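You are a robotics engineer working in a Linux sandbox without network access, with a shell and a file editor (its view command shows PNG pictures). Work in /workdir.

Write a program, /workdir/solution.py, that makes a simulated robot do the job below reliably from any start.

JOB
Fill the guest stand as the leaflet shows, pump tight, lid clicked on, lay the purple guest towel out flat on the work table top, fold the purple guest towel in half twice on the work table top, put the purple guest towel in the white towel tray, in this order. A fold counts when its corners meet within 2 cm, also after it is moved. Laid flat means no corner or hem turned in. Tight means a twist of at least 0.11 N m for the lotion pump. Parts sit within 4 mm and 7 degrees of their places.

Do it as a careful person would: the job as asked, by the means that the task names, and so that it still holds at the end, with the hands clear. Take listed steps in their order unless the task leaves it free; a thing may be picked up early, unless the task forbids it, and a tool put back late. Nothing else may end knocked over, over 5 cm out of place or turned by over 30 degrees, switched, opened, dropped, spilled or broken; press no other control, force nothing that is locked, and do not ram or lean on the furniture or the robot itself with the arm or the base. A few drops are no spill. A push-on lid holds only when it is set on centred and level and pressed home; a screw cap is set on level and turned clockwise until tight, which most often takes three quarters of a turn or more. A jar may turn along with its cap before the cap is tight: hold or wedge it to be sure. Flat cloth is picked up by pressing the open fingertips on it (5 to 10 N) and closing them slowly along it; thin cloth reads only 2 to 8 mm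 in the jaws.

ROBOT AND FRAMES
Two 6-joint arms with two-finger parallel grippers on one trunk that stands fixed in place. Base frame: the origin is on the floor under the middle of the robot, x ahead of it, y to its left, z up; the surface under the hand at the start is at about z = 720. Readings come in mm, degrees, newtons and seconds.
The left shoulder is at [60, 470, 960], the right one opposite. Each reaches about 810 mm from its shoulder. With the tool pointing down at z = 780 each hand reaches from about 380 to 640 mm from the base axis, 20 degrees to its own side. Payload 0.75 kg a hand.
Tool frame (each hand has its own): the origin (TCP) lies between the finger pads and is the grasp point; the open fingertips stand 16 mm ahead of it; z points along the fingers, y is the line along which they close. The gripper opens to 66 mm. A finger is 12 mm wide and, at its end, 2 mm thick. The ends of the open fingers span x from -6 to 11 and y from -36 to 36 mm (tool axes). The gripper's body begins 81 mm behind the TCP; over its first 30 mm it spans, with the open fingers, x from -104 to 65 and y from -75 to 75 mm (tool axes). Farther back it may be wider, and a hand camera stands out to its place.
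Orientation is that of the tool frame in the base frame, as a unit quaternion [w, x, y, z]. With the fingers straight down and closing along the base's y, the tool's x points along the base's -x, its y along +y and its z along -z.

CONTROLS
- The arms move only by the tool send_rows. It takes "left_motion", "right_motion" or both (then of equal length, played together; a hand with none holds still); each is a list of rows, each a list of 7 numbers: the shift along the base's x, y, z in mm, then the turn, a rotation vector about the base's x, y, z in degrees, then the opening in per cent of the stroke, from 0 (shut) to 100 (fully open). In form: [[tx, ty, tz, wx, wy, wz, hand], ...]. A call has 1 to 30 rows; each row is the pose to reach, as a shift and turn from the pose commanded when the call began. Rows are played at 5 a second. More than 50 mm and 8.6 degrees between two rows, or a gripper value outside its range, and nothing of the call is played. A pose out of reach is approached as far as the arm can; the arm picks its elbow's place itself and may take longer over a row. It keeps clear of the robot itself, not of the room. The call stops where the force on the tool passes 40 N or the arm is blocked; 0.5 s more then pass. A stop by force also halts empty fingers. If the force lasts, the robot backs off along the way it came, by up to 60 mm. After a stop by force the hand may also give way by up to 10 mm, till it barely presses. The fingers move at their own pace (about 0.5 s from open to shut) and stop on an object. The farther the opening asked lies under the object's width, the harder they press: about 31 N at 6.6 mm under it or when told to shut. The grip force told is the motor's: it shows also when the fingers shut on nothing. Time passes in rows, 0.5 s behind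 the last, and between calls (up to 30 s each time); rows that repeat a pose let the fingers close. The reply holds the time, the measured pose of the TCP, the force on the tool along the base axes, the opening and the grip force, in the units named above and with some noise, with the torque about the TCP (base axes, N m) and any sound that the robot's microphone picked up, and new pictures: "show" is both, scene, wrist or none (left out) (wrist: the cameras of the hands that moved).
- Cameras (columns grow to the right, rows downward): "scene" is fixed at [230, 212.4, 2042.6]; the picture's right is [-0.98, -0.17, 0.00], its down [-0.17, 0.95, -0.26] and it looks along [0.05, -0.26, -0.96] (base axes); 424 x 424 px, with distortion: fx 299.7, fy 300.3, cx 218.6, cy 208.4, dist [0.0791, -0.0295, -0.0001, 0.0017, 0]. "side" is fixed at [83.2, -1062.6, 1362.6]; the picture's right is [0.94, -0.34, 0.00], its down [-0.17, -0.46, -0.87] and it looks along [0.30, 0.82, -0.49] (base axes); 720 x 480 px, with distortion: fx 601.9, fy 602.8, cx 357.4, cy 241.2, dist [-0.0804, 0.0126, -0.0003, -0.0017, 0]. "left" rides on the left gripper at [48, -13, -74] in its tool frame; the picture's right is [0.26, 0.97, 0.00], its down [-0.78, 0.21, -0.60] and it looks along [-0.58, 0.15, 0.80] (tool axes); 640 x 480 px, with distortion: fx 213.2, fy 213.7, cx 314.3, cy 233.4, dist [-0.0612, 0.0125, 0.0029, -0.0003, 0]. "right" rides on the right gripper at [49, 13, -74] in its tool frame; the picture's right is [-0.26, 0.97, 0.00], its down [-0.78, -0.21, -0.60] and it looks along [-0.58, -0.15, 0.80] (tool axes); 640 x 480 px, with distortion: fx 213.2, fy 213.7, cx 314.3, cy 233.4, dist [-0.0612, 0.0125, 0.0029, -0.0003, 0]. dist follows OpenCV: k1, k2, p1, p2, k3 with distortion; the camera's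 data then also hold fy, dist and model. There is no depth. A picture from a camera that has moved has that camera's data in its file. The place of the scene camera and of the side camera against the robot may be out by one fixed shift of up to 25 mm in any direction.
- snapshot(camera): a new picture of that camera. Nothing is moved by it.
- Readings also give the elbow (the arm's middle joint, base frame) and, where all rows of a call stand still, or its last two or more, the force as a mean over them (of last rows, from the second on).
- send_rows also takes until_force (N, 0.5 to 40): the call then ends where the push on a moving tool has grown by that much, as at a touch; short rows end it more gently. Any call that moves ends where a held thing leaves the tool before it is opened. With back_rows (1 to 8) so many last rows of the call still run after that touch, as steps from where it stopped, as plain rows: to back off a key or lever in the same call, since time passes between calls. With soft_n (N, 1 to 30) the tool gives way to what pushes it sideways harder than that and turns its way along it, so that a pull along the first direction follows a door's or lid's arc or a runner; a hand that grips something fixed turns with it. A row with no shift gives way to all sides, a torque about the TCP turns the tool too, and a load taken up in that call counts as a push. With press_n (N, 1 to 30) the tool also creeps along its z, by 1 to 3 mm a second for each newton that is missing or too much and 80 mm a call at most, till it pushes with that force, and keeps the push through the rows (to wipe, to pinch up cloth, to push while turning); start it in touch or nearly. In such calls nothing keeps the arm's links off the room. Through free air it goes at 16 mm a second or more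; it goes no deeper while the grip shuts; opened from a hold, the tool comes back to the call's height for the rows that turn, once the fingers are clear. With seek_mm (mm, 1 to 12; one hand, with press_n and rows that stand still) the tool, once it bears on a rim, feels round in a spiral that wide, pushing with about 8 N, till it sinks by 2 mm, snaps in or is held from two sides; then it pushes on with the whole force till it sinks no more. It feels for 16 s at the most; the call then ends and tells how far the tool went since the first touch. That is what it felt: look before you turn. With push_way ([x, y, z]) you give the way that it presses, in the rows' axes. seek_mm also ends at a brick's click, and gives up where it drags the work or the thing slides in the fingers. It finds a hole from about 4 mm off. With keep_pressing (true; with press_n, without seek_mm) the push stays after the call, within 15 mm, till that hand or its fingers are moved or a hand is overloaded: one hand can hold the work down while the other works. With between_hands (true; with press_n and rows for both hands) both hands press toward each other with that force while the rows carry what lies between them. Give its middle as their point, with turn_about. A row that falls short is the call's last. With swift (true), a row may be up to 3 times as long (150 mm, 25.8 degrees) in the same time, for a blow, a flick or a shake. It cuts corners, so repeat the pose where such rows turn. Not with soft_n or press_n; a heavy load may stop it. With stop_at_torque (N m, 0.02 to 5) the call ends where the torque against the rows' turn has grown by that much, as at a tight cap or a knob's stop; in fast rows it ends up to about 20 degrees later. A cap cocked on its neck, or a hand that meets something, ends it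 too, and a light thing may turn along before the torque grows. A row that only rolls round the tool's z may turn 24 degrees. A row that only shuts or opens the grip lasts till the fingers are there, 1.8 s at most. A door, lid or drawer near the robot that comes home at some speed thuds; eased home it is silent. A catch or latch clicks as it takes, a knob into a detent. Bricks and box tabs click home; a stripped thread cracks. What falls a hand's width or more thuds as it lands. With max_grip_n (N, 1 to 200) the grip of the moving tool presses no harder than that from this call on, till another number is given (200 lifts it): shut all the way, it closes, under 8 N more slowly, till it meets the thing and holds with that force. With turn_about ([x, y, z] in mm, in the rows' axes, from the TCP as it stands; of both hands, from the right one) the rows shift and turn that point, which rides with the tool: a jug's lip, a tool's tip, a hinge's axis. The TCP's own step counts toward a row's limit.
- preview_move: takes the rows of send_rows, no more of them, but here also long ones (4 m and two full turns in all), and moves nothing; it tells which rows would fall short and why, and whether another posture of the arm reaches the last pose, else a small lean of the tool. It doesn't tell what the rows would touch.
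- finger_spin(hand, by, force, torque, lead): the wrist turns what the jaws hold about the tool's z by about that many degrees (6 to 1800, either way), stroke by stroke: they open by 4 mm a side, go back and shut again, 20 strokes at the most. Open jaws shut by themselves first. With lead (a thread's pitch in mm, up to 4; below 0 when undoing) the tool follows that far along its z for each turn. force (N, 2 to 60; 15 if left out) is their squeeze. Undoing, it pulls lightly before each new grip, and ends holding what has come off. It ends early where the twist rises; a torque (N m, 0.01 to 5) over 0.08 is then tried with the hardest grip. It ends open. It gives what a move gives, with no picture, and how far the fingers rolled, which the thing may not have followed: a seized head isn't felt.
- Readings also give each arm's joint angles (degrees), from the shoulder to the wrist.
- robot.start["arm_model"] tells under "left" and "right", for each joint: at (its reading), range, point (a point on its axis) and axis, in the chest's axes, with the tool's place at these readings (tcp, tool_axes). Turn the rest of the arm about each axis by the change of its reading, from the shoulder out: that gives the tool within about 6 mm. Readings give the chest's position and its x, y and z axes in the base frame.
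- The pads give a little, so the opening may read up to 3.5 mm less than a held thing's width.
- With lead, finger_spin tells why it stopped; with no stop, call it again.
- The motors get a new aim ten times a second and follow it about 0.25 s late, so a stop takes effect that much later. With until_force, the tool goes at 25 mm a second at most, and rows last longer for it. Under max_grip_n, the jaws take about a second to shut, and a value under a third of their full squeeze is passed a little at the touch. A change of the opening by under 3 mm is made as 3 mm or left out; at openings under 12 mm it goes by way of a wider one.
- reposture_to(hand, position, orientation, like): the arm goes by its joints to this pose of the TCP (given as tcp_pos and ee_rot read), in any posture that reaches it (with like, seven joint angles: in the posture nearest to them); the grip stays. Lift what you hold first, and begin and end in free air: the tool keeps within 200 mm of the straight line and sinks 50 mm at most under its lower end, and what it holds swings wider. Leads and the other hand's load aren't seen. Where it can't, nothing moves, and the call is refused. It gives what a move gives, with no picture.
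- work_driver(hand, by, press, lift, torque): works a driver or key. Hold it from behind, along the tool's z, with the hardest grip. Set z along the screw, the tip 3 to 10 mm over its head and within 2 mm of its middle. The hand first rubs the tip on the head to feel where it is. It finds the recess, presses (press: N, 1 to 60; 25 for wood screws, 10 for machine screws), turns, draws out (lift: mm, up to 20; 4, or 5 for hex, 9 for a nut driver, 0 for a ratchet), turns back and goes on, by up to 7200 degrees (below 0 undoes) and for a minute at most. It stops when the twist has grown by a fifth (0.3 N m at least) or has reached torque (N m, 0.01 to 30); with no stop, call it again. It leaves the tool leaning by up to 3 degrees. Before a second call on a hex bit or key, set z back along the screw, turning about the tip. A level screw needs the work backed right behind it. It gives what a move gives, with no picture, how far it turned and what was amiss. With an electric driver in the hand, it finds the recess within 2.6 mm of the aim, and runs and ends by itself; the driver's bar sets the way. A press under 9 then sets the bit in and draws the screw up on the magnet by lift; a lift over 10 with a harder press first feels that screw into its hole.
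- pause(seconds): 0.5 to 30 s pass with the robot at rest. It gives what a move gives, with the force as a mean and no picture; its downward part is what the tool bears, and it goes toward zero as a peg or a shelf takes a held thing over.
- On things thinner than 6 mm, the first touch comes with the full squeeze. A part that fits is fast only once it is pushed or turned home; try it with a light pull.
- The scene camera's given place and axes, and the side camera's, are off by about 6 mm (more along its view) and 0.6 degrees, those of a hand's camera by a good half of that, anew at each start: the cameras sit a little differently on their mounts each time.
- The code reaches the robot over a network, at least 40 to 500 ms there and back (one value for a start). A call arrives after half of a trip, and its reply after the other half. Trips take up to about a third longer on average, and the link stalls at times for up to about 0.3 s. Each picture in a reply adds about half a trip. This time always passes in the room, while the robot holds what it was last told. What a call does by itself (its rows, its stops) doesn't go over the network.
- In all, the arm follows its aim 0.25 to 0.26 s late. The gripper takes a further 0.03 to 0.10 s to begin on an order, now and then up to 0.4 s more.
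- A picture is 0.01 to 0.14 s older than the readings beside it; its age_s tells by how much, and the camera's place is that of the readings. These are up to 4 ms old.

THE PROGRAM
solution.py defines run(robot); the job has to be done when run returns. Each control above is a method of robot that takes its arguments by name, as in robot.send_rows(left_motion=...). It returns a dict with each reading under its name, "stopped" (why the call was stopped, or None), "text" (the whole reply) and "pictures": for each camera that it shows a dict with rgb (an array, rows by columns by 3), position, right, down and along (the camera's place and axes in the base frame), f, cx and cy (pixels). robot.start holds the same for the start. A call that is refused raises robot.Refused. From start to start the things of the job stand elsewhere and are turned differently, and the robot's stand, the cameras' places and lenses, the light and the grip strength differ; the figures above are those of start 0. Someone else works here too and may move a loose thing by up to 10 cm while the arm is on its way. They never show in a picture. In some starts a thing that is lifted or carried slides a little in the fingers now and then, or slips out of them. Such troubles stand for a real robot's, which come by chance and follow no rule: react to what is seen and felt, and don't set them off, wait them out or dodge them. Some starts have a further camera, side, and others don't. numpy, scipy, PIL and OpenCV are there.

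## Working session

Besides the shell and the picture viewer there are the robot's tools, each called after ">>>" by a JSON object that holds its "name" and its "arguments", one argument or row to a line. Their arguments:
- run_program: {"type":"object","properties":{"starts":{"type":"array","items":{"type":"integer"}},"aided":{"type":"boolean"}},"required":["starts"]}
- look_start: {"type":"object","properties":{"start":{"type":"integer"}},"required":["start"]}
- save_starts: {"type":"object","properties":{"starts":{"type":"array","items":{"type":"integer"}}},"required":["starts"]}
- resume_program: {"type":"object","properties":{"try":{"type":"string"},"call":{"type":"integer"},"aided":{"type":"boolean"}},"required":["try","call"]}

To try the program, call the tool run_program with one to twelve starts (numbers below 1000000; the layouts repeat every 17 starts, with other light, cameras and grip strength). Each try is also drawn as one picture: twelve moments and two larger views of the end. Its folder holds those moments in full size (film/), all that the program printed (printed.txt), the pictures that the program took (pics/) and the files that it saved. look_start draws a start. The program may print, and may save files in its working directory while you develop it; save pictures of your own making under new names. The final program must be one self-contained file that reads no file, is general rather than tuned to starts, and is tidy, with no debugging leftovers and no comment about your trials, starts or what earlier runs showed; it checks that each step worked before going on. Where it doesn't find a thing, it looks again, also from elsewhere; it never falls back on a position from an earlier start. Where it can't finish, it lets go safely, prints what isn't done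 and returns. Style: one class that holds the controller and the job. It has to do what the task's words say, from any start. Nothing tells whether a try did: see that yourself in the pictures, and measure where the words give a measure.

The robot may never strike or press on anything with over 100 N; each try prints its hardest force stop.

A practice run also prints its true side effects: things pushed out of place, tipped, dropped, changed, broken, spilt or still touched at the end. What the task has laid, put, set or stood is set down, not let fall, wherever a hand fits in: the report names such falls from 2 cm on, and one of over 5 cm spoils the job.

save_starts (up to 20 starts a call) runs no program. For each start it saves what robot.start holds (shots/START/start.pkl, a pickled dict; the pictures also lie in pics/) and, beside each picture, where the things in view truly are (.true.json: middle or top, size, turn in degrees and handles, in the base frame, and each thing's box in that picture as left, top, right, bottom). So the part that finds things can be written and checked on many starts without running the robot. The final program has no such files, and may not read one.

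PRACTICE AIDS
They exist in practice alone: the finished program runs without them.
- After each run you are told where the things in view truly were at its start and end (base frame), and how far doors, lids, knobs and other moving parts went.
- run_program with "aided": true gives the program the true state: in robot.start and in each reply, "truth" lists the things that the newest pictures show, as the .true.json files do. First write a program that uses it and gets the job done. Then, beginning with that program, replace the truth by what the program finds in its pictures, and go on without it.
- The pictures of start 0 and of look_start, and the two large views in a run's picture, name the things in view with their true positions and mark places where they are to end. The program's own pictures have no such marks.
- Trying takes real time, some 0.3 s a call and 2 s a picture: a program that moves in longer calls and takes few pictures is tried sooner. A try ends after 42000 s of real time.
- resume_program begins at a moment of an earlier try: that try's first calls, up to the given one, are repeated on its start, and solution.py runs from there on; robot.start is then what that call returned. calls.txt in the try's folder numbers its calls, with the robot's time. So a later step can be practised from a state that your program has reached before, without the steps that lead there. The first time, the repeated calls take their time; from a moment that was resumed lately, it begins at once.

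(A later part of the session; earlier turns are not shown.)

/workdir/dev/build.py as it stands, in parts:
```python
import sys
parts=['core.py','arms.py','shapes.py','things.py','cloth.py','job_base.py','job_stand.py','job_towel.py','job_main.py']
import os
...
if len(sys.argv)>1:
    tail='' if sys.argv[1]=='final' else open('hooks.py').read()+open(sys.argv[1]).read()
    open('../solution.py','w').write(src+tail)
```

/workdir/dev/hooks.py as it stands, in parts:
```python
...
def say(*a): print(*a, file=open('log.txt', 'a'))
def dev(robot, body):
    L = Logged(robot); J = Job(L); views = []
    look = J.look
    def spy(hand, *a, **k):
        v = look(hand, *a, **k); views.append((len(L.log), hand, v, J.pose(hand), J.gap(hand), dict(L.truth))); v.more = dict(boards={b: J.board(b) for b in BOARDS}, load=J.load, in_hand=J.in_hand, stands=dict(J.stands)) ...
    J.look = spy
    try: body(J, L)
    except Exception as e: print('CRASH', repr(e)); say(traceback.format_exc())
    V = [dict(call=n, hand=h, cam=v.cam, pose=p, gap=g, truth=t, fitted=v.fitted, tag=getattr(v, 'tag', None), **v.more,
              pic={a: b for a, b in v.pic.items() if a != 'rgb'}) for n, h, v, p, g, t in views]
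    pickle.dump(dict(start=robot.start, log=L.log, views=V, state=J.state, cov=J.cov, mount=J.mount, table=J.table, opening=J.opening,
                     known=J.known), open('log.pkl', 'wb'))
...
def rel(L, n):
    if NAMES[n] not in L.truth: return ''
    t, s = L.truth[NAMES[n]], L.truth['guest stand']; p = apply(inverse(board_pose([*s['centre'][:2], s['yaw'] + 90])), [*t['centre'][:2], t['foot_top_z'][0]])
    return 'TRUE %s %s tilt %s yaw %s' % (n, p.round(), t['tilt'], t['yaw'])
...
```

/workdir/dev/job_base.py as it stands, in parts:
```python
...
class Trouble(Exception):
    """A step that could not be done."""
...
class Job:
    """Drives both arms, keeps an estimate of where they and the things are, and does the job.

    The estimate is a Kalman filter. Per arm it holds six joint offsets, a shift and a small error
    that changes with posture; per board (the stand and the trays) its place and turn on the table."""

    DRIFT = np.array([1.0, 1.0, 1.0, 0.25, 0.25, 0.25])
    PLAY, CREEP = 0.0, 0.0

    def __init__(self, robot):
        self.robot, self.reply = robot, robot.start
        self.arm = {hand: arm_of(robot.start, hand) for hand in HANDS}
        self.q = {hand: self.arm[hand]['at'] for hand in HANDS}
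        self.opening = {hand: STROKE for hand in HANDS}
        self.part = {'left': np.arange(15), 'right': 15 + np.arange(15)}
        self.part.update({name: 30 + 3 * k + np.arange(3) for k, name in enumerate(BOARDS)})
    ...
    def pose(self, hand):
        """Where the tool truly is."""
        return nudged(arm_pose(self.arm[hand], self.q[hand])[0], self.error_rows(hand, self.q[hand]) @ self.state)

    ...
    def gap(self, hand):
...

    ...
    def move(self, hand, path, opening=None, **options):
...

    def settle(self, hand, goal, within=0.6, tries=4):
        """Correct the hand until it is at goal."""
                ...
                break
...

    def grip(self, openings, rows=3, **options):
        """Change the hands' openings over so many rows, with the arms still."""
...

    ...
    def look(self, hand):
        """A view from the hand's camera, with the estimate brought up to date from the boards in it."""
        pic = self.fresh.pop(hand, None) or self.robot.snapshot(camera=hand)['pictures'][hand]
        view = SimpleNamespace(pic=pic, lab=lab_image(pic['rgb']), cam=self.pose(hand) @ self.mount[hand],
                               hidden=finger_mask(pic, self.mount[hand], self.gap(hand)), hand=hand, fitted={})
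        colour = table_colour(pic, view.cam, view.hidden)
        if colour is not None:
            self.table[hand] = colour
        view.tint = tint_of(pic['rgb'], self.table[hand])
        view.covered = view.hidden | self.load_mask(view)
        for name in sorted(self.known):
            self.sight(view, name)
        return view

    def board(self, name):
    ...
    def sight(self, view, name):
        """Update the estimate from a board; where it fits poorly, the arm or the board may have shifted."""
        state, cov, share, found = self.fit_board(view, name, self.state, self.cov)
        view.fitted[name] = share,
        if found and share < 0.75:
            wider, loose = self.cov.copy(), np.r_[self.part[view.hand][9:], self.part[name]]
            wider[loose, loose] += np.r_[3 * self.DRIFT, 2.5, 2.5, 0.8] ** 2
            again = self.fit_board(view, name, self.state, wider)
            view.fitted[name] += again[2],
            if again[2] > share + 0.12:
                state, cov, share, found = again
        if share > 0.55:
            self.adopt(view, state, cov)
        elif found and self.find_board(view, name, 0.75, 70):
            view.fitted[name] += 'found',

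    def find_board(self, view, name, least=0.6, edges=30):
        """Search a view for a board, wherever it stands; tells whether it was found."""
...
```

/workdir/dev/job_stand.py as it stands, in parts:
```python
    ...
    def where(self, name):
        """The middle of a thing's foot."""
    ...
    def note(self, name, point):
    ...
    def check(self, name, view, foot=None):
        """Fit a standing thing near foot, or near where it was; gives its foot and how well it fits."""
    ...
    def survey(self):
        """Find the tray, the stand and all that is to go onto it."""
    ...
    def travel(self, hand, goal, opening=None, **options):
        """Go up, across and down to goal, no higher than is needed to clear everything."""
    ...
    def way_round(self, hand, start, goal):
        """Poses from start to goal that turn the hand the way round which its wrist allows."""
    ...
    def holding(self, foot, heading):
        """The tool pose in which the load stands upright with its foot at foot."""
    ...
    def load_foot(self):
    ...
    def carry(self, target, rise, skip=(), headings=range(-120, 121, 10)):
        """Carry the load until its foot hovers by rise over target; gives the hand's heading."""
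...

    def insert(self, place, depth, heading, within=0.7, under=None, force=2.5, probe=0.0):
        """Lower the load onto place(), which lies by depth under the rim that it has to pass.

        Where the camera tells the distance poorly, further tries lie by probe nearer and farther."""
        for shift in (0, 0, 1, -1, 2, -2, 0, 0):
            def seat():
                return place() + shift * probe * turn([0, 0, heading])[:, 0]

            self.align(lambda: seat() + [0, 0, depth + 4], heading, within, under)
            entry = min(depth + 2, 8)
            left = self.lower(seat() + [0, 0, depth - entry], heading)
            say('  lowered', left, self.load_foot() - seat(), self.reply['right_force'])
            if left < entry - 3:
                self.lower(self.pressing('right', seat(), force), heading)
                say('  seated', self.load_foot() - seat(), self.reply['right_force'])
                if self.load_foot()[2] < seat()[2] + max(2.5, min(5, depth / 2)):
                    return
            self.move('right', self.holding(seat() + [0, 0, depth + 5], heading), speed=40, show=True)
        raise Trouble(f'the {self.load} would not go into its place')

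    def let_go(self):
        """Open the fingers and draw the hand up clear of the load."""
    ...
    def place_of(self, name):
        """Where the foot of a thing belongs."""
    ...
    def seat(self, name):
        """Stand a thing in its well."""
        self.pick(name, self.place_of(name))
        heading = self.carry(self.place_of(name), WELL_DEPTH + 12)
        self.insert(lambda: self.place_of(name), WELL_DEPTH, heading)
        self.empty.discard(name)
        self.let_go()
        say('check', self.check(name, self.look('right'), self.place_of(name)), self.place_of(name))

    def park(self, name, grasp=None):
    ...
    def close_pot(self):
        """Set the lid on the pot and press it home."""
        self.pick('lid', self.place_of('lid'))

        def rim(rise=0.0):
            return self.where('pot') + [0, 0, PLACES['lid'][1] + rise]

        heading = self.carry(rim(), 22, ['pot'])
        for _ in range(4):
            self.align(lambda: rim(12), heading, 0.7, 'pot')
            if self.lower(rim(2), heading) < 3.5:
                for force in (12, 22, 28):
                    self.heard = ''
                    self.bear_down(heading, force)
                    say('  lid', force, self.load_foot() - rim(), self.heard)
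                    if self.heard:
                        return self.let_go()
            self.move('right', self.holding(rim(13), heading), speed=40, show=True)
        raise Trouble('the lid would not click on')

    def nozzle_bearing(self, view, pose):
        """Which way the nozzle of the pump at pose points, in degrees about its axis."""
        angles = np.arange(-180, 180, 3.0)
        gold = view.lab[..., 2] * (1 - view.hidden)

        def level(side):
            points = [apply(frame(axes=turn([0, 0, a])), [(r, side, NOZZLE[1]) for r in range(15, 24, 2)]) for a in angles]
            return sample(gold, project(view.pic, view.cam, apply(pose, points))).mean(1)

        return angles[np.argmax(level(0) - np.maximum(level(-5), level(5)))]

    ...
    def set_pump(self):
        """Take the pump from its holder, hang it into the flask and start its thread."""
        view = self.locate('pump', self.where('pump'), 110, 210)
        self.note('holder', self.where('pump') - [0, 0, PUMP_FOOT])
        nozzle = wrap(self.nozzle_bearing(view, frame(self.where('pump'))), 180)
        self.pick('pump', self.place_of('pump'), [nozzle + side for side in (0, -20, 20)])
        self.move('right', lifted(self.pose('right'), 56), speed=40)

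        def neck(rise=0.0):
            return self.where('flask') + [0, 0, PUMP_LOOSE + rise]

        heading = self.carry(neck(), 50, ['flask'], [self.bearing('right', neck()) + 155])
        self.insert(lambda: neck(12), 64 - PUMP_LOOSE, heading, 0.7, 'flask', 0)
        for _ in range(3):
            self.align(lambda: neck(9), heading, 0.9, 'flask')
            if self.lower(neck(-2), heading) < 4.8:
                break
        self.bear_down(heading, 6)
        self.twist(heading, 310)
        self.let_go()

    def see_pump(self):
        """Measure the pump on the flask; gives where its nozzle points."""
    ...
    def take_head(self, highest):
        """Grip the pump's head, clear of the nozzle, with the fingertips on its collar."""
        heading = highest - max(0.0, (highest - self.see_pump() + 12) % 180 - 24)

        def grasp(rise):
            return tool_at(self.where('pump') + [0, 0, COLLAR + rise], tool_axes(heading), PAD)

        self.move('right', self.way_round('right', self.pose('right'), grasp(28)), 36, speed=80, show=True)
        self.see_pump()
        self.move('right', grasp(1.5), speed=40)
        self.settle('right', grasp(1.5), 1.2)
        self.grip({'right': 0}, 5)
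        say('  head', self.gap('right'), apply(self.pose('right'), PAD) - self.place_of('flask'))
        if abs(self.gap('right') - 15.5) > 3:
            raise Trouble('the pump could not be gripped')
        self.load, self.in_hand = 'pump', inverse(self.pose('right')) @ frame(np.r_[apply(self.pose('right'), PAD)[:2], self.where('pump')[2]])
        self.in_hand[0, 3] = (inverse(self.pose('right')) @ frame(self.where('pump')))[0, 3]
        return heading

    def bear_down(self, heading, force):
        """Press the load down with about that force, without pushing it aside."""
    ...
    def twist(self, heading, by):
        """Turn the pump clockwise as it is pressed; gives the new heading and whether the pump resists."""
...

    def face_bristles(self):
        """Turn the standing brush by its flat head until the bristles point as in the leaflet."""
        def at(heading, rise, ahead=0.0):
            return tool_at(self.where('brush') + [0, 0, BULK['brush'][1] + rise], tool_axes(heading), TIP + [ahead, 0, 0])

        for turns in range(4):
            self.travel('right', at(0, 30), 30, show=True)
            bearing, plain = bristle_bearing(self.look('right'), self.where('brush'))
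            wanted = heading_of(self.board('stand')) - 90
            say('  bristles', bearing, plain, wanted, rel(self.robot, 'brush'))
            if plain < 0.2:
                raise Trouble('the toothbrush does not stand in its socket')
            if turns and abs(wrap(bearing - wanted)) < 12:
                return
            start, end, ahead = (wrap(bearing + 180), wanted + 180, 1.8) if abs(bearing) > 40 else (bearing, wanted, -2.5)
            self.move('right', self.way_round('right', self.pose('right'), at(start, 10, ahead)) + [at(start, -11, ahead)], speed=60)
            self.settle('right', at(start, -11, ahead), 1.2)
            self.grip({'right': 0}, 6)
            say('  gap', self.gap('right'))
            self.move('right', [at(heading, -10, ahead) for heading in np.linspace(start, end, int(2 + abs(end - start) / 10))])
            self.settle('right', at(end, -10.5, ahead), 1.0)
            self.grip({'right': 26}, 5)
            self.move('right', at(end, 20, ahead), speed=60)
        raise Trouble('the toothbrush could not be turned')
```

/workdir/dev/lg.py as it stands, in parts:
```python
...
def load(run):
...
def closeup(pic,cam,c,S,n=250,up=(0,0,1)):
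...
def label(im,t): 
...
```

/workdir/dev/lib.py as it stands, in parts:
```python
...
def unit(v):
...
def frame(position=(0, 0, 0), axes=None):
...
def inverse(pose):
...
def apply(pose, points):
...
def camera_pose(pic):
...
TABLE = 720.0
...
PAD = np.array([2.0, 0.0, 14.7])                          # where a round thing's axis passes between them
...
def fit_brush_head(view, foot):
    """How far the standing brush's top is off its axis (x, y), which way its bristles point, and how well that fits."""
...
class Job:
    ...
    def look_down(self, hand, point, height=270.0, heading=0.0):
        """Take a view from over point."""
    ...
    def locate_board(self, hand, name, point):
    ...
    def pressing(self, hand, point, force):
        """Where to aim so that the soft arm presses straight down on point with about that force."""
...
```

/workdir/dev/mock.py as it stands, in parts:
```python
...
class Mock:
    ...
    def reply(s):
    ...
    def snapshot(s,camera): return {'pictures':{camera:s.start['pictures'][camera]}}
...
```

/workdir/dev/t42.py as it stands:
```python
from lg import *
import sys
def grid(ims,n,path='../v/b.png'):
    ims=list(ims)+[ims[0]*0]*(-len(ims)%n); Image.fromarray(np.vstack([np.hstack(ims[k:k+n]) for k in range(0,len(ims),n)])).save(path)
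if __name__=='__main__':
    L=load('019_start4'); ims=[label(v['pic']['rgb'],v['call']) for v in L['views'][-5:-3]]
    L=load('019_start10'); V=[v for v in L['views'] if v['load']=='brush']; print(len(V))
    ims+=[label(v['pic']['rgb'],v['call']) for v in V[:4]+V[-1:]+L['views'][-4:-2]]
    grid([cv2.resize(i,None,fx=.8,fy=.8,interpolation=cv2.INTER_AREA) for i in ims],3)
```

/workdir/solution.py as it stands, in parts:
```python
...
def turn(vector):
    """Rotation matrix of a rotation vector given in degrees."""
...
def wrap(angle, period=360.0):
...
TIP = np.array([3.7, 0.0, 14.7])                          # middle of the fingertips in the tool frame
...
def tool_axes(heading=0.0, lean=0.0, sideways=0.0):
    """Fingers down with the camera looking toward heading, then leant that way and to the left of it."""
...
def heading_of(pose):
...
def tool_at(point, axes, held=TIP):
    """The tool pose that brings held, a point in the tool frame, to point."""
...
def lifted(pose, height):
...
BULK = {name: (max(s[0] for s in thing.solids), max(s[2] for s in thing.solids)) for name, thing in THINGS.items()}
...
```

```bash
cd /workdir/dev && python3 - <<'E'
import re
s=open('job_base.py').read()
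s=s.replace("PLAY, CREEP = 0.0, 0.0","PLAY, CREEP = 0.1, 0.01")
s=s.replace(", hand=hand, fitted={})",", hand=hand)")
s=s.replace("        view.fitted[name] = share,\n","").replace("            view.fitted[name] += again[2],\n","")
s=s.replace("""        elif found and self.find_board(view, name, 0.75, 70):
            view.fitted[name] += 'found',
""","""        elif found:
            self.find_board(view, name, 0.75, 70)
""")
open('job_base.py','w').write(s)
h=open('hooks.py').read().replace(" fitted=v.fitted,","")
open('hooks.py','w').write(h)
s=open('job_stand.py').read()
i=s.index("    def face_bristles(self):")
s=s[:i]+'''    def over_brush(self, heading, rise, shift=(0.0, 0.0), ahead=0.0):
        """The pose with the fingertips by rise over the top of the standing brush."""
        return tool_at(self.where('brush') + np.r_[shift, BULK['brush'][1] + rise], tool_axes(heading), TIP + [ahead, 0, 0])

    def see_bristles(self):
        """How far the top of the standing brush is off the socket's axis, and which way the bristles point."""
        for heading in (0, 50, -50):
            self.travel('right', self.over_brush(heading, 30), 30, show=True)
            lean, bearing, fit = fit_brush_head(self.look('right'), self.where('brush') - [0, 0, 1.5])
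            say('  bristles', lean, bearing, fit, rel(self.robot, 'brush'))
            if fit > 0.6:
                return lean + 1.5 * turn([0, 0, heading])[:2, 0], bearing
        raise Trouble('the toothbrush does not stand in its socket')

    def face_bristles(self):
        """Take the standing brush by its flat head, set it upright and turn the bristles as in the leaflet."""
        for turns in range(4):
            lean, bearing = self.see_bristles()
            wanted = heading_of(self.board('stand')) - 90
            if turns and abs(wrap(bearing - wanted)) < 20 and (np.linalg.norm(lean) < 4.5 or turns == 3):
                return
            start, end, ahead = (wrap(bearing + 180), wanted + 180, 1.8) if abs(bearing) > 40 else (bearing, wanted, -2.5)
            self.move('right', self.way_round('right', self.pose('right'), self.over_brush(start, 10, lean, ahead)), speed=60)
            self.settle('right', self.over_brush(start, 10, lean, ahead), 1.2)
            if not self.move('right', self.over_brush(start, -11, lean, ahead), speed=40, until_force=12):
                self.grip({'right': 0}, 6)
                say('  gap', self.gap('right'))
                shares = np.linspace(0, 1, int(2 + abs(end - start) / 10))
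                path = [self.over_brush(start + s * (end - start), -10.5, (1 - s) * lean + s * np.array([0, 1.5]), ahead) for s in shares]
                self.move('right', path, speed=40)
                self.settle('right', path[-1], 1.0)
                self.grip({'right': 26}, 5)
            self.move('right', lifted(self.pose('right'), 30), speed=60)
        raise Trouble('the toothbrush could not be turned')
'''
a=s.index("        heading = self.carry(rim(), 22, ['pot'])"); b=s.index("    def nozzle_bearing")
s=s[:a]+'''        heading = self.carry(rim(), 22, ['pot'])
        for _ in range(3):
            self.insert(lambda: rim(3), 5, heading, force=0, probe=2.0)
            for force in (12, 20, 26):
                self.heard = ''
                self.bear_down(heading, force)
                say('  lid', force, self.load_foot() - rim(), self.heard)
                if self.heard:
                    return self.let_go()
            self.move('right', self.holding(rim(13), heading), speed=40, show=True)
        raise Trouble('the lid would not click on')

'''+s[b:]
s=s.replace("force=2.5, probe=0.0):","force=2.5, probe=1.5):").replace("for shift in (0, 0, 1, -1, 2, -2, 0, 0):","for shift in (0, -1, 1, 0, -2, 2, -1, 1):")
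s=s.replace("""        say('check', self.check(name, self.look('right'), self.place_of(name)), self.place_of(name))
""","""        foot, share = self.check(name, self.look('right'), self.place_of(name))
        say('check', foot - self.place_of(name), share)
        if share > 0.4 and np.linalg.norm(foot - self.place_of(name)) < 2.5:
            self.note(name, (foot + self.place_of(name)) / 2)
        else:
            self.note(name, self.place_of(name))
""")
open('job_stand.py','w').write(s)
E
cat build.py; cat > e3.py <<'E'
def body(J, L):
    J.survey()
    for f, a, n in ((J.seat, ['mug'], 'mug'), (J.seat, ['flask'], 'flask'), (J.set_pump, [], 'pump'), (J.screw_pump, [], 'pump'), (J.face_nozzle, [], 'pump'), (J.stand_brush, [], 'brush'), (J.face_bristles, [], 'brush'), (J.park, ['lid'], 'lid'), (J.seat, ['pot'], 'pot'), (J.seat, ['dish'], 'dish'), (J.close_pot, [], 'lid'), (J.lay_soap, [], 'soap')):
        say('==', n, len(L.log), L.log[-1]['reply'].get('time')); f(*a); say(rel(L, n))
def run(robot): dev(robot, body)
E
python3 build.py e3.py && python3 -m pyflakes ../solution.py
```

```text
import sys
parts=['core.py','arms.py','shapes.py','things.py','cloth.py','job_base.py','job_stand.py','job_towel.py','job_main.py']
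import os
os.chdir('/workdir/dev')
src=''.join(open(p).read() for p in parts if os.path.exists(p))
open('lib.py','w').write(src)
if len(sys.argv)>1:
    tail='' if sys.argv[1]=='final' else open('hooks.py').read()+open(sys.argv[1]).read()
    open('../solution.py','w').write(src+tail)
python3.13: No module named pyflakes
```

>>> {"name": "run_program", "arguments": {
  "starts": [10,13],
  "aided": true
}}

```text
start 10: the program ran to its end; ended at 551 s after 272 calls; force stops 0; side effects: none; picture: runs/021_start10/film.png
truly, at the start (base frame, mm): guest stand middle [589.0, -392.0, 745.0], turned -87.0 degrees; round soap dish middle [425.0, -315.0, 739.0], turned -90.0 degrees; round rose soap middle [360.0, -315.0, 736.0], turned -90.0 degrees; tooth mug middle [426.0, -388.0, 763.0], turned -90.0 degrees; guest toothbrush middle [325.0, -406.0, 736.0], turned 0.0 degrees; lotion flask middle [361.0, -372.0, 763.0], turned -90.0 degrees; cotton wool pot middle [366.0, -433.0, 745.0], turned -90.0 degrees; lotion pump middle [418.0, -470.0, 759.0], turned -90.0 degrees; wooden pot lid middle [559.0, -445.0, 756.0], turned -87.0 degrees; purple guest towel middle [476.0, -70.0, 739.0], its own corners [[394.0, 19.0, 724.0], [469.0, -93.0, 723.0], [394.0, -180.0, 723.0], [606.0, -42.0, 723.0]], 30% lying open; work table top top [650.0, -38.0, 720.0], turned -90.0 degrees; guest towel tray top [466.0, 252.0, 725.0], turned -73.0 degrees; toiletries tray middle [378.0, -390.0, 745.0], turned -90.0 degrees; white towel tray middle [466.0, 252.0, 735.0], turned -73.0 degrees
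truly, at the end (base frame, mm): guest stand middle [589.0, -391.0, 745.0], turned -87.0 degrees; round soap dish middle [553.0, -351.0, 744.0], turned -100.0 degrees; round rose soap middle [554.0, -351.0, 760.0], turned -100.0 degrees; tooth mug middle [618.0, -393.0, 768.0], turned -90.0 degrees; guest toothbrush middle [629.0, -468.0, 807.0], turned -85.0 degrees; lotion flask middle [616.0, -320.0, 768.0], turned -146.0 degrees; cotton wool pot middle [560.0, -444.0, 750.0], turned -73.0 degrees; lotion pump middle [611.0, -320.0, 795.0], turned -86.0 degrees; wooden pot lid middle [560.0, -444.0, 774.0], turned -92.0 degrees; purple guest towel middle [476.0, -70.0, 739.0], its own corners [[394.0, 19.0, 724.0], [469.0, -93.0, 723.0], [394.0, -180.0, 723.0], [606.0, -42.0, 723.0]], 30% lying open; work table top top [650.0, -38.0, 720.0], turned -90.0 degrees; guest towel tray top [466.0, 252.0, 725.0], turned -73.0 degrees; toiletries tray middle [378.0, -390.0, 745.0], turned -90.0 degrees; guest stand leaflet middle [929.0, -254.0, 853.0], turned -91.0 degrees; white towel tray middle [466.0, 252.0, 735.0], turned -73.0 degrees

start 13: the program ran to its end; ended at 159 s after 70 calls; force stops 0; side effects: guest pump is still touched; picture: runs/021_start13/film.png
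truly, at the start (base frame, mm): guest stand middle [460.0, -490.0, 745.0], turned -90.0 degrees; round soap dish middle [325.0, -415.0, 739.0], turned -90.0 degrees; round rose soap middle [260.0, -415.0, 736.0], turned -90.0 degrees; tooth mug middle [326.0, -488.0, 763.0], turned -90.0 degrees; guest toothbrush middle [225.0, -506.0, 736.0], turned 0.0 degrees; lotion flask middle [261.0, -472.0, 763.0], turned -90.0 degrees; cotton wool pot middle [266.0, -533.0, 745.0], turned -90.0 degrees; lotion pump middle [318.0, -570.0, 759.0], turned -90.0 degrees; wooden pot lid middle [428.0, -542.0, 756.0], turned -90.0 degrees; purple guest towel middle [376.0, -170.0, 739.0], its own corners [[294.0, -81.0, 724.0], [369.0, -193.0, 723.0], [294.0, -280.0, 723.0], [506.0, -142.0, 723.0]], 30% lying open; work table top top [550.0, -138.0, 720.0], turned -90.0 degrees; guest towel tray top [363.0, 159.0, 725.0], turned -92.0 degrees; toiletries tray middle [278.0, -490.0, 745.0], turned -90.0 degrees; white towel tray middle [363.0, 159.0, 735.0], turned -92.0 degrees
truly, at the end (base frame, mm): guest stand middle [461.0, -490.0, 745.0], turned -90.0 degrees; round soap dish middle [325.0, -415.0, 739.0], turned -90.0 degrees; round rose soap middle [260.0, -415.0, 736.0], turned -90.0 degrees; tooth mug middle [488.0, -493.0, 768.0], turned -91.0 degrees; guest toothbrush middle [225.0, -506.0, 736.0], turned 0.0 degrees; lotion flask middle [492.0, -421.0, 768.0], turned -5.0 degrees; cotton wool pot middle [266.0, -533.0, 745.0], turned -90.0 degrees; lotion pump middle [497.0, -419.0, 799.0], turned 112.0 degrees; wooden pot lid middle [428.0, -542.0, 756.0], turned -90.0 degrees; purple guest towel middle [376.0, -170.0, 739.0], its own corners [[294.0, -81.0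, 724.0], [369.0, -193.0, 723.0], [294.0, -280.0, 723.0], [506.0, -142.0, 723.0]], 30% lying open; work table top top [550.0, -138.0, 720.0], turned -90.0 degrees; guest towel tray top [363.0, 159.0, 725.0], turned -92.0 degrees; toiletries tray middle [278.0, -490.0, 745.0], turned -90.0 degrees; white towel tray middle [363.0, 159.0, 735.0], turned -92.0 degrees; guest stand leaflet middle [770.0, -351.0, 853.0], turned -99.0 degrees
CRASH Trouble('the pump could not be gripped')
```

```bash
cd /workdir/runs && grep -E "^==|TRUE|bristles|gap|lid|check" 021_start10/log.txt | cut -c1-170 | head -70; echo; tail -32 021_start13/log.txt | cut -c1-200
```

```text
== mug 2 6.4
check [-0.7 -0.3  1.2] 0.6875
TRUE mug [28. -2. 10.] tilt 0 yaw -90.0
== flask 18 33.7
check [0.4 0.6 0.2] 0.6554621848739496
TRUE flask [32. 70. 10.] tilt 0 yaw 19.0
== pump 33 65.0
TRUE pump [36. 73. 47.] tilt 0 yaw 129.0
== pump 65 129.1
  pump seen 0.75 [-0.8  0.5 38.6] TRUE pump [36. 73. 47.] tilt 0 yaw 129.0 TRUE flask [32. 70. 10.] tilt 0 yaw -96.0
  pump seen 0.78 [-0.2  0.6 38.1] TRUE pump [36. 73. 47.] tilt 0 yaw 129.0 TRUE flask [32. 70. 10.] tilt 0 yaw -96.0
  pump seen 0.91 [-0.7 -0.3 36. ] TRUE pump [26. 67. 46.] tilt 0 yaw -64.0 TRUE flask [31. 69. 10.] tilt 0 yaw -98.0
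  pump seen 0.88 [-0.7 -0.3 36.6] TRUE pump [26. 67. 46.] tilt 0 yaw -64.0 TRUE flask [31. 69. 10.] tilt 0 yaw -98.0
  pump seen 0.78 [-0.2 -0.  35.7] TRUE pump [26. 67. 46.] tilt 0 yaw -64.0 TRUE flask [31. 69. 10.] tilt 0 yaw -98.0
  pump seen 0.66 [ 0.3 -1.1 34.6] TRUE pump [37. 70. 44.] tilt 0 yaw 115.0 TRUE flask [32. 68. 10.] tilt 0 yaw -101.0
  pump seen 0.79 [ 0.2 -1.1 35.3] TRUE pump [37. 70. 44.] tilt 0 yaw 115.0 TRUE flask [32. 68. 10.] tilt 0 yaw -101.0
  pump seen 0.75 [ 0.  -0.8 34.5] TRUE pump [37. 70. 44.] tilt 0 yaw 115.0 TRUE flask [32. 68. 10.] tilt 0 yaw -101.0
  pump seen 0.91 [-0.2 -1.3 32.9] TRUE pump [26. 66. 43.] tilt 0 yaw -58.0 TRUE flask [32. 68. 10.] tilt 0 yaw -118.0
  pump seen 0.87 [-0.2 -1.3 33.3] TRUE pump [26. 66. 43.] tilt 0 yaw -58.0 TRUE flask [32. 68. 10.] tilt 0 yaw -118.0
  pump seen 0.82 [ 0.2 -1.  33.3] TRUE pump [26. 66. 43.] tilt 0 yaw -58.0 TRUE flask [32. 68. 10.] tilt 0 yaw -118.0
  pump seen 0.73 [-0.  -1.  33.2] TRUE pump [26. 66. 43.] tilt 0 yaw -59.0 TRUE flask [32. 68. 10.] tilt 0 yaw -119.0
TRUE pump [26. 66. 43.] tilt 0 yaw -59.0
== pump 137 282.0
  pump seen 0.78 [ 0.3 -0.9 32.9] TRUE pump [26. 66. 43.] tilt 0 yaw -59.0 TRUE flask [32. 68. 10.] tilt 0 yaw -119.0
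  pump seen 0.69 [ 0.3 -0.9 32.7] TRUE pump [26. 66. 43.] tilt 0 yaw -59.0 TRUE flask [32. 68. 10.] tilt 0 yaw -119.0
  pump seen 0.76 [ 0.1 -0.8 33.3] TRUE pump [26. 66. 43.] tilt 0 yaw -59.0 TRUE flask [32. 68. 10.] tilt 0 yaw -119.0
  pump seen 0.8 [-0.9  0.3 35.1] TRUE pump [26. 70. 43.] tilt 0 yaw -86.0 TRUE flask [31. 69. 10.] tilt 0 yaw -146.0
TRUE pump [26. 70. 43.] tilt 0 yaw -86.0
== brush 147 296.4
TRUE brush [ 33. -69.  10.] tilt 3 yaw 85.0
== brush 179 366.2
  bristles [-6.8  5. ] 77.75 0.9204221 TRUE brush [ 33. -69.  10.] tilt 3 yaw 85.0
  bristles [-7.  5.] 77.75 0.92036295 TRUE brush [ 33. -69.  10.] tilt 3 yaw 85.0
  gap 6.7
  bristles [-2.5 -2.2] -80.25 0.86970043 TRUE brush [ 35. -80.  10.] tilt 1 yaw -85.0
TRUE brush [ 35. -80.  10.] tilt 1 yaw -85.0
== lid 199 423.0
TRUE lid [-233.  -38.    5.] tilt 0 yaw -118.0
== pot 209 444.2
check [ 0.2 -0.1  0.4] 0.788135593220339
TRUE pot [-32. -52.  10.] tilt 0 yaw -70.0
== dish 222 468.2
check [-0.4 -0.7  0.1] 0.9369369369369369
TRUE dish [-34.  42.  10.] tilt 0 yaw -100.0
== lid 239 495.6
  lid 12 [0.4 0.5 0.3] heard: snap
TRUE lid [-32. -51.  42.] tilt 0 yaw -92.0
== soap 257 525.8
TRUE soap [-33.  42.  29.] tilt 0 yaw -100.0

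    tip 0.0 [0. 0. 0.]
    under 0.45 [ 0.6 -0.4 -0.1]
    load 1 0.83 [ 0.5 -0.8 53.4] [0.2 0. ]
    tip 0.0 [0. 0. 0.]
    under 0.41 [-0.4 -0.2 -0.1]
    load 1 0.71 [ 0.5 -0.9 53.4] [-0.2 -0.2]
    tip 0.0 [0. 0. 0.]
    under 0.41 [ 0.2 -0.3 -0.1]
  aligned 2 [0.4 0.2 1.6]
    press [ 1.7  0.1 -0. ] [3.2, 0.5, 10.5] -0.47199626578969855 []
    press [ 0.5  0.3 -0. ] [-0.2, -0.1, 0.5] -0.4396456105744164 []
    press [ 0.6 -0.  -0. ] [4.8, 0.8, 9.7] -0.7983501866647202 []
  turn -148 [ 1.8 -0.1 32.4] [-3.7, -0.3, 6.3] 0.06 False
TRUE pump [36. 71. 46.] tilt 0 yaw 111.0
== pump 64 142.6
  pump seen 0.35 [ 0.5 -0.7 32.7] TRUE pump [36. 71. 46.] tilt 0 yaw 111.0 TRUE flask [31. 69. 10.] tilt 0 yaw -5.0
  pump seen 0.48 [ 0.2 -0.8 33.7] TRUE pump [36. 71. 46.] tilt 0 yaw 111.0 TRUE flask [31. 69. 10.] tilt 0 yaw -5.0
  head 25.5 [ 0.1 -1.1 82.8]
Traceback (most recent call last):
  File "solution.py", line 1509, in dev
    try: body(J, L)
         ~~~~^^^^^^
  File "solution.py", line 1524, in body
    say('==', n, len(L.log), L.log[-1]['reply'].get('time')); f(*a); say(rel(L, n))
                                                              ~^^^^
  File "solution.py", line 1347, in screw_pump
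    heading, resisted = self.take_head(middle + 158), 0
                        ~~~~~~~~~~~~~~^^^^^^^^^^^^^^
  File "solution.py", line 1314, in take_head
    raise Trouble('the pump could not be gripped')
<run_path>.Trouble: the pump could not be gripped
```

```bash
cd /workdir/dev && sed -n 1,200p ../runs/021_start13/log.txt | grep -n -A22 "== pump 3" | cut -c1-150; cat > t47.py <<'E'
from t42 import *
L=load('021_start13'); ims=[]
for v in L['views'][-12:]:
    c=apply(v['boards']['stand'],[30.5,70.1,80]) if v['load']!='pump' else apply(v['pose']@v['in_hand'],[0,0,40])
    ims.append(label(closeup(v['pic'],v['cam'],c,45,260),v['call']))
grid(ims,6)
E
python3 t47.py
```

```text
24:== pump 33 71.5
25-    load 1 0.78 [ 1.5  0.  52.2] [-1.9  0.7]
26-    tip 0.91 [-0.5  0.8  0. ]
27-    under 0.61 [ 1.1 -0.3  0. ]
28-    load 1 0.75 [ 1.3 -0.8 52.7] [-1.8  0.3]
29-    tip 0.91 [-0.9 -0.1  0. ]
30-    under 0.59 [-0.  -0.1  0.1]
31-    load 1 0.71 [ 0.6 -0.5 53. ] [-1.3  0.2]
32-    tip 1.0 [-0.4  0.1  0. ]
33-    under 0.54 [ 0.1 -0.2  0.1]
34-    load 1 0.79 [ 0.4 -0.6 53.2] [-1.3 -0.3]
35-    tip 1.0 [-0.2 -0.2 -0. ]
36-    under 0.57 [-0.1  0.1  0.1]
37-    load 1 0.68 [ 0.3 -0.5 53.4] [-0.1 -0.1]
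38-    tip 1.0 [ 0.2  0.1 -0. ]
39-    under 0.62 [-0.5 -0.2  0. ]
40-    load 1 0.79 [ 0.4 -0.8 53.4] [ 0.3 -0.3]
41-    tip 1.0 [-0.  -0.1 -0. ]
42-    under 0.59 [ 0.1  0.1 -0. ]
43-  aligned 5 [-2.   0.1 -0.5]
44-  lowered -0.7294645482008946 [-0.5  0.7 16.3] [-2.9, -0.5, -1.7]
45-  seated [-0.5  0.2 -2.4] [-1.9, -1.1, -2.0]
46-    load 1 0.79 [ 0.5 -0.8 53.5] [ 0.1 -0. ]
```

View /workdir/v/b.png

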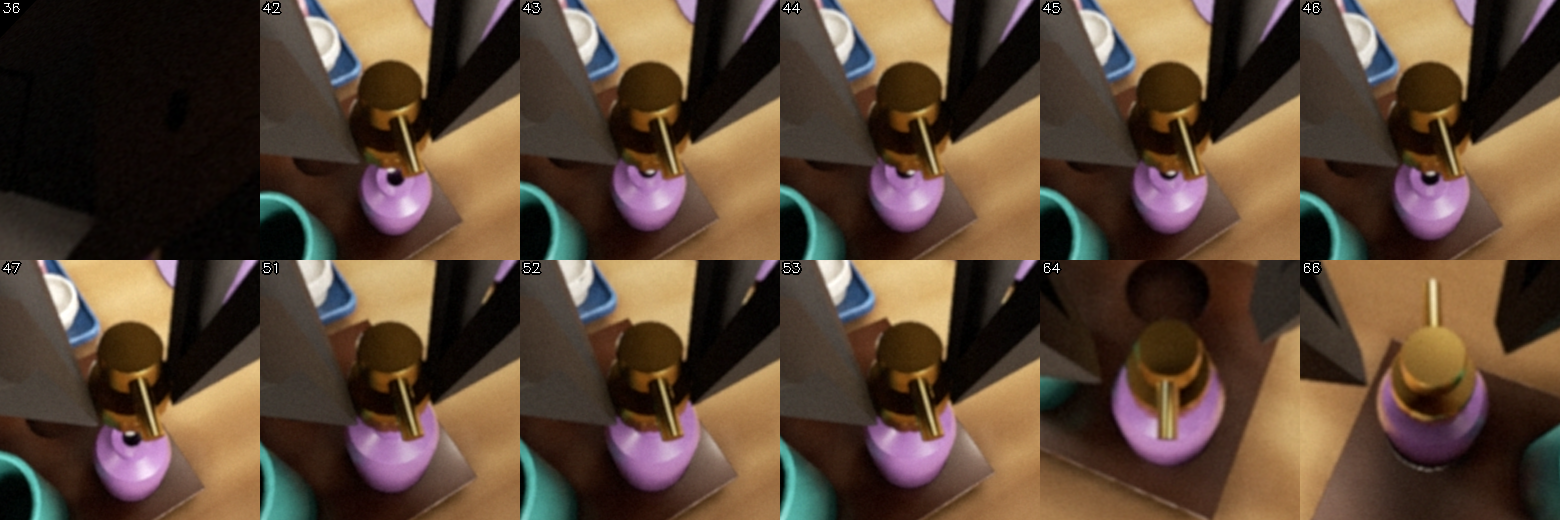

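```bash
cd /workdir/dev && python3 - <<'E'
s=open('job_stand.py').read()
s=s.replace("""        self.twist(heading, 310)
        self.let_go()
""","""        self.twist(heading, 310)
        self.in_hand = inverse(self.pose('right')) @ frame(neck(-2.0))
        self.let_go()
""")
old=s[s.index("        self.move('right', grasp(1.5), speed=40)\n"):s.index("        self.load, self.in_hand = 'pump', inverse(")]
new='''        for _ in range(4):
            self.move('right', grasp(1.5), speed=40)
            self.settle('right', grasp(1.5), 1.2)
            self.grip({'right': 0}, 5)
            say('  head', self.gap('right'), apply(self.pose('right'), PAD) - self.place_of('flask'))
            if abs(self.gap('right') - 15.5) < 3:
                break
            self.note('pump', self.where('pump') + [0, 0, 2.5 * np.sign(self.gap('right') - 15.5)])
            self.grip({'right': 36})
        else:
            raise Trouble('the pump could not be gripped')
'''
s=s.replace(old,new)
open('job_stand.py','w').write(s)
E
python3 build.py e3.py; ls ../start0/pics ../shots | head -60; cat ../start0/pics/000_scene.json; python3 - <<'E'
import json,glob
for f in sorted(glob.glob('/workdir/shots/*/**/*scene.true.json',recursive=True),key=lambda f:int(f.split('/')[3])):
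    j=json.load(open(f)); j=j if isinstance(j,list) else j['things']
    T={t['name']:t for t in j}
    t=T.get('purple guest towel'); 
    if f.split('/')[3]=='0': print(t); print([ (k,v.get('centre'),v.get('size')) for k,v in T.items()])
    print(f.split('/')[3], t['centre'], T['white towel tray']['centre'][:2],T['white towel tray']['yaw'],T['toiletries tray']['centre'][:2],T['guest stand']['centre'][:2],T['work table top'].get('centre') or T['work table top'].get('top'),T['work table top'].get('size'))
E
```

```text
../shots:
0
1
10
11
12
13
14
15
16
2
3
4
5
6
7
8
9

../start0/pics:
000_left.json
000_left.png
000_right.json
000_right.png
000_scene.json
000_scene.png
000_side.json
000_side.png
{"position": [230.0, 212.4, 2042.6], "right": [-0.9846, -0.175, 0.0], "down": [-0.1688, 0.9496, -0.2643], "along": [0.0463, -0.2602, -0.9644], "f": 299.7, "cx": 218.6, "cy": 208.4, "fy": 300.3, "dist": [0.0791, -0.0295, -0.0001, 0.0017, 0], "model": "radial", "age_s": 0.097}{'name': 'purple guest towel', 'centre': [426.0, -70.0, 739.0], 'corners': [[344.0, -180.0, 723.0], [456.0, -166.0, 735.0], [557.0, -37.0, 746.0], [350.0, 28.0, 737.0]], 'top_z': 778.0, 'own_corners': [[344.0, 19.0, 724.0], [419.0, -93.0, 723.0], [344.0, -180.0, 723.0], [556.0, -42.0, 723.0]], 'lies_open': 0.3, 'box': [146, 195, 198, 243]}
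[('guest stand', [510.0, -390.0, 745.0], [210.0, 132.0, 50.0]), ('round soap dish', [369.0, -325.0, 739.0], [58.0, 58.0, 28.0]), ('round rose soap', [304.0, -321.0, 736.0], [43.0, 43.0, 22.0]), ('tooth mug', [365.0, -398.0, 763.0], [52.0, 51.0, 75.0]), ('guest toothbrush', [263.0, -408.0, 736.0], [20.0, 12.0, 155.0]), ('lotion flask', [301.0, -378.0, 763.0], [42.0, 42.0, 76.0]), ('cotton wool pot', [302.0, -439.0, 745.0], [46.0, 46.0, 40.0]), ('lotion pump', [351.0, -479.0, 759.0], [27.0, 38.0, 65.0]), ('wooden pot lid', [478.0, -442.0, 756.0], [52.0, 52.0, 24.0]), ('purple guest towel', [426.0, -70.0, 739.0], None), ('work table top', None, [1156.0, 790.0]), ('guest towel tray', None, [217.0, 227.0]), ('toiletries tray', [317.0, -397.0, 745.0], [225.0, 175.0, 50.0]), ('white towel tray', [456.0, 278.0, 735.0], [225.0, 235.0, 30.0])]
0 [426.0, -70.0, 739.0] [456.0, 278.0] -85.0 [317.0, -397.0] [510.0, -390.0] [600.0, -38.0, 720.0] [1156.0, 790.0]
1 [426.0, -70.0, 739.0] [403.0, 280.0] -89.0 [328.0, -390.0] [510.0, -390.0] [600.0, -38.0, 720.0] [1156.0, 790.0]
2 [426.0, -120.0, 739.0] [414.0, 245.0] -58.0 [321.0, -459.0] [510.0, -440.0] [600.0, -88.0, 720.0] [1156.0, 790.0]
3 [426.0, -20.0, 739.0] [449.0, 334.0] -99.0 [321.0, -353.0] [510.0, -340.0] [600.0, 12.0, 720.0] [1156.0, 790.0]
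4 [376.0, -70.0, 739.0] [352.0, 260.0] -85.0 [268.0, -412.0] [460.0, -390.0] [550.0, -38.0, 720.0] [1156.0, 790.0]
5 [376.0, -70.0, 739.0] [403.0, 285.0] -123.0 [278.0, -390.0] [460.0, -390.0] [550.0, -38.0, 720.0] [1156.0, 790.0]
6 [476.0, -70.0, 739.0] [455.0, 297.0] -102.0 [371.0, -392.0] [560.0, -390.0] [650.0, -38.0, 720.0] [1156.0, 790.0]
7 [476.0, -70.0, 739.0] [488.0, 303.0] -114.0 [367.0, -410.0] [560.0, -390.0] [650.0, -38.0, 720.0] [1156.0, 790.0]
8 [426.0, -70.0, 739.0] [421.0, 283.0] -73.0 [328.0, -390.0] [510.0, -390.0] [600.0, -38.0, 720.0] [1156.0, 790.0]Traceback (most recent call last):
  File "<stdin>", line 7, in <module>
KeyError: 'white towel tray'
```

View /workdir/start0/pics/000_left.png

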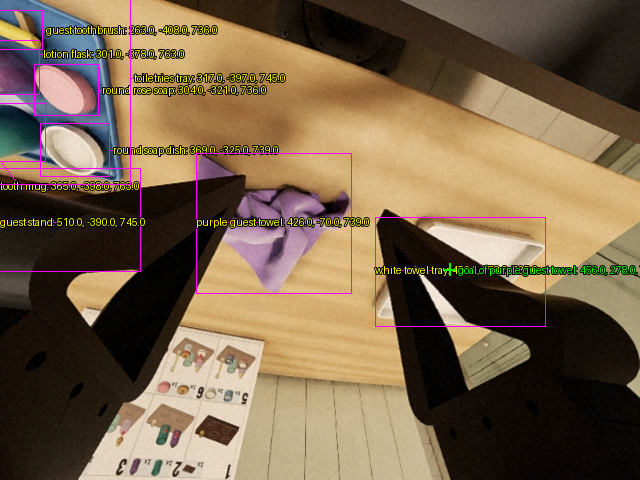

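View /workdir/start0/pics/000_scene.png

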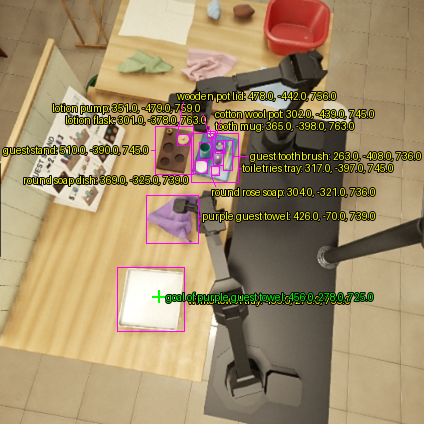

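```bash
cd /workdir/dev && cat > e5.py <<'E'
def tw(L):
    t = L.truth['purple guest towel']; return np.array(t['own_corners']), t['lies_open'], t['top_z']
def peek(J, L, tag):
    L.snapshot(camera='side'); c, o, z = tw(L); say(tag, len(L.log), c.round().tolist(), o, z, 'gap', J.gap('left'), J.gap('right'), J.pose('right')[:3, 3])
def pinch(J, hand, p, heading, lean, opening=40, force=7, rows=10):
    axes = tool_axes(heading, lean)
    J.travel(hand, tool_at(np.r_[p[:2], TABLE + 40], axes), opening, show=True); J.look(hand)
    J.move(hand, tool_at(np.r_[p[:2], TABLE + 12], axes), speed=50)
    J.settle(hand, tool_at(np.r_[p[:2], TABLE + 12], axes), 1.5)
    J.move(hand, tool_at(J.pressing(hand, np.r_[p[:2], TABLE + 4], force), axes), speed=30, touch=True, show=True)
    say('pressed', apply(J.pose(hand), TIP), J.reply[hand + '_force'])
    J.grip({hand: 0}, rows, show='wrist'); say('closed', apply(J.pose(hand), TIP), J.reply[hand + '_force'], J.gap(hand), J.reply[hand + '_finger_force'])
def body(J, L):
    v = J.look('right'); say(J.find_board(v, 'blue tray'), J.find_board(v, 'stand'))
    J.look_down('right', J.board('blue tray')[:3, 3])
    J.locate_board('left', 'white tray', [420, 280])
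    c = tw(L)[0]
    J.look_down('right', [350, -70], 300); J.look_down('right', [380, -70], 200, 40); J.look_down('right', [380, -70], 200, 110)
    peek(J, L, 'start')
    d = unit(c[:, :2].mean(0) - c[2, :2]); p = c[2, :2] + 22 * d
    h = np.degrees(np.arctan2(d[1], d[0]))
    pinch(J, 'right', p, h, 0)
    peek(J, L, 'pinched')
    a = J.pose('right')
    J.move('right', lifted(a, 40), speed=60, show=True); peek(J, L, 'up40')
    J.move('right', lifted(a, 200), speed=100, show=True); peek(J, L, 'up200')
    J.move('right', tool_at([420, -70, TABLE + 400], tool_axes(45, 30)), speed=100, show=True); peek(J, L, 'up400')
    L.pause(seconds=2); peek(J, L, 'hang')
    J.move('left', tool_at([330, 230, TABLE + 230], tool_axes(-70, 60)), show=True); J.look('left')
    J.move('right', [tool_at([520, -40, TABLE + 380], tool_axes(45, 30)), tool_at([490, -60, TABLE + 300], tool_axes(45, 20)), tool_at([280, -230, TABLE + 25], tool_axes(45, 0))], speed=100, show=True); peek(J, L, 'dragged')
    J.grip({'right': 40}, 4); J.move('right', lifted(J.pose('right'), 80), show=True); peek(J, L, 'released')
    J.look_down('right', [330, -120], 300); peek(J, L, 'end')
def run(robot): dev(robot, body)
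E
python3 build.py e5.py; echo ok
```

```text
ok
```

>>> {"name": "run_program", "arguments": {
  "starts": [0],
  "aided": true
}}

```text
start 0: the program ran to its end; ended at 63 s after 28 calls; force stops 0; side effects: none; picture: runs/022_start0/film.png
truly, at the start (base frame, mm): guest stand middle [510.0, -390.0, 745.0], turned -90.0 degrees; round soap dish middle [369.0, -325.0, 739.0], turned -94.0 degrees; round rose soap middle [304.0, -321.0, 736.0], turned -94.0 degrees; tooth mug middle [365.0, -398.0, 763.0], turned -94.0 degrees; guest toothbrush middle [263.0, -408.0, 736.0], turned -4.0 degrees; lotion flask middle [301.0, -378.0, 763.0], turned -94.0 degrees; cotton wool pot middle [302.0, -439.0, 745.0], turned -94.0 degrees; lotion pump middle [351.0, -479.0, 759.0], turned -94.0 degrees; wooden pot lid middle [478.0, -442.0, 756.0], turned -90.0 degrees; purple guest towel middle [426.0, -70.0, 739.0], its own corners [[344.0, 19.0, 724.0], [419.0, -93.0, 723.0], [344.0, -180.0, 723.0], [556.0, -42.0, 723.0]], 30% lying open; work table top top [600.0, -38.0, 720.0], turned -90.0 degrees; guest towel tray top [456.0, 278.0, 725.0], turned -85.0 degrees; toiletries tray middle [317.0, -397.0, 745.0], turned -94.0 degrees; white towel tray middle [456.0, 278.0, 735.0], turned -85.0 degrees
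truly, at the end (base frame, mm): guest stand middle [510.0, -390.0, 745.0], turned -90.0 degrees; round soap dish middle [369.0, -325.0, 739.0], turned -94.0 degrees; round rose soap middle [304.0, -321.0, 736.0], turned -94.0 degrees; tooth mug middle [365.0, -398.0, 763.0], turned -94.0 degrees; guest toothbrush middle [263.0, -408.0, 736.0], turned -4.0 degrees; lotion flask middle [301.0, -378.0, 763.0], turned -94.0 degrees; cotton wool pot middle [302.0, -439.0, 745.0], turned -94.0 degrees; lotion pump middle [351.0, -479.0, 759.0], turned -94.0 degrees; wooden pot lid middle [478.0, -442.0, 756.0], turned -90.0 degrees; purple guest towel middle [445.0, -97.0, 736.0], its own corners [[530.0, -86.0, 723.0], [418.0, -115.0, 723.0], [271.0, -244.0, 734.0], [489.0, -91.0, 726.0]], 36% lying open; work table top top [600.0, -38.0, 720.0], turned -90.0 degrees; guest towel tray top [456.0, 278.0, 725.0], turned -85.0 degrees; white towel tray middle [456.0, 278.0, 735.0], turned -85.0 degrees; toiletries tray middle [317.0, -397.0, 745.0], turned -94.0 degrees
```

```bash
cd /workdir/dev && cat ../runs/022_start0/log.txt; cat > t48.py <<'E'
from t42 import *
L=load(sys.argv[1]); cams=sys.argv[2].split(','); sel=[int(a) for a in sys.argv[3].split(',')] if len(sys.argv)>3 and sys.argv[3]!='all' else None; sc=float(sys.argv[4]) if len(sys.argv)>4 else .6; n=int(sys.argv[5]) if len(sys.argv)>5 else 4
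ims=[]
for k,l in enumerate(L['log']):
    for c,p in l['reply']['pictures'].items():
        if c in cams and (sel is None or k+1 in sel):
            if c in('side','scene'): im=cv2.resize(closeup(p,camera_pose(p),np.array([400,-70,860.]),300,640),None,fx=sc,fy=sc,interpolation=cv2.INTER_AREA)
            else: im=cv2.resize(p['rgb'],None,fx=sc,fy=sc,interpolation=cv2.INTER_AREA)
            ims.append(label(im,f'{k+1} {c}'))
h=max(i.shape[0] for i in ims); ims=[np.pad(i,((0,h-i.shape[0]),(0,0),(0,0))) for i in ims]
print(len(ims)); grid(ims,n)
E
python3 t48.py 022_start0 right,left all .6 4; cp ../v/b.png ../v/a.png; python3 t48.py 022_start0 side all .6 5
```

```text
True True
start 6 [[344.0, 19.0, 724.0], [419.0, -93.0, 723.0], [344.0, -180.0, 723.0], [556.0, -42.0, 723.0]] 0.3 778.0 gap 66.0 66.0 [374.3 -34.8 832.6]
pressed [ 357.5 -162.   724.8] [-0.4, -0.4, 14.6]
closed [ 362.3 -164.8  725.3] [-0.9, -3.3, 10.3] 6.9 16.1
pinched 11 [[344.0, 19.0, 724.0], [419.0, -93.0, 723.0], [356.0, -179.0, 736.0], [556.0, -42.0, 723.0]] 0.29 778.0 gap 66.0 6.9 [ 364.1 -161.9  740.1]
up40 13 [[344.0, 19.0, 724.0], [419.0, -93.0, 723.0], [354.0, -178.0, 774.0], [556.0, -42.0, 723.0]] 0.29 778.0 gap 66.0 3.9 [ 363.4 -162.6  779.3]
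up200 15 [[346.0, 23.0, 724.0], [395.0, -112.0, 723.0], [355.0, -178.0, 934.0], [555.0, -63.0, 731.0]] 0.32 935.0 gap 66.0 3.7 [ 363.3 -164.3  939.2]
up400 17 [[526.0, -24.0, 723.0], [390.0, -108.0, 905.0], [407.0, -80.0, 1123.0], [412.0, -119.0, 797.0]] 0.12 1132.0 gap 66.0 3.7 [ 415.2  -75.4 1137.5]
hang 19 [[528.0, -42.0, 723.0], [412.0, -117.0, 904.0], [407.0, -80.0, 1123.0], [446.0, -108.0, 794.0]] 0.12 1132.0 gap 66.0 3.7 [ 415.2  -75.4 1137.5]
dragged 23 [[530.0, -86.0, 723.0], [418.0, -116.0, 723.0], [271.0, -241.0, 754.0], [489.0, -92.0, 726.0]] 0.36 770.0 gap 66.0 3.7 [ 284.  -226.4  757.7]
released 26 [[530.0, -86.0, 723.0], [418.0, -115.0, 723.0], [271.0, -244.0, 734.0], [489.0, -91.0, 726.0]] 0.36 770.0 gap 66.0 39.8 [ 284.6 -227.6  836.3]
end 28 [[530.0, -86.0, 723.0], [418.0, -115.0, 723.0], [271.0, -244.0, 734.0], [489.0, -91.0, 726.0]] 0.36 770.0 gap 66.0 63.9 [ 364.3 -138.7  938.3]
15
9
```

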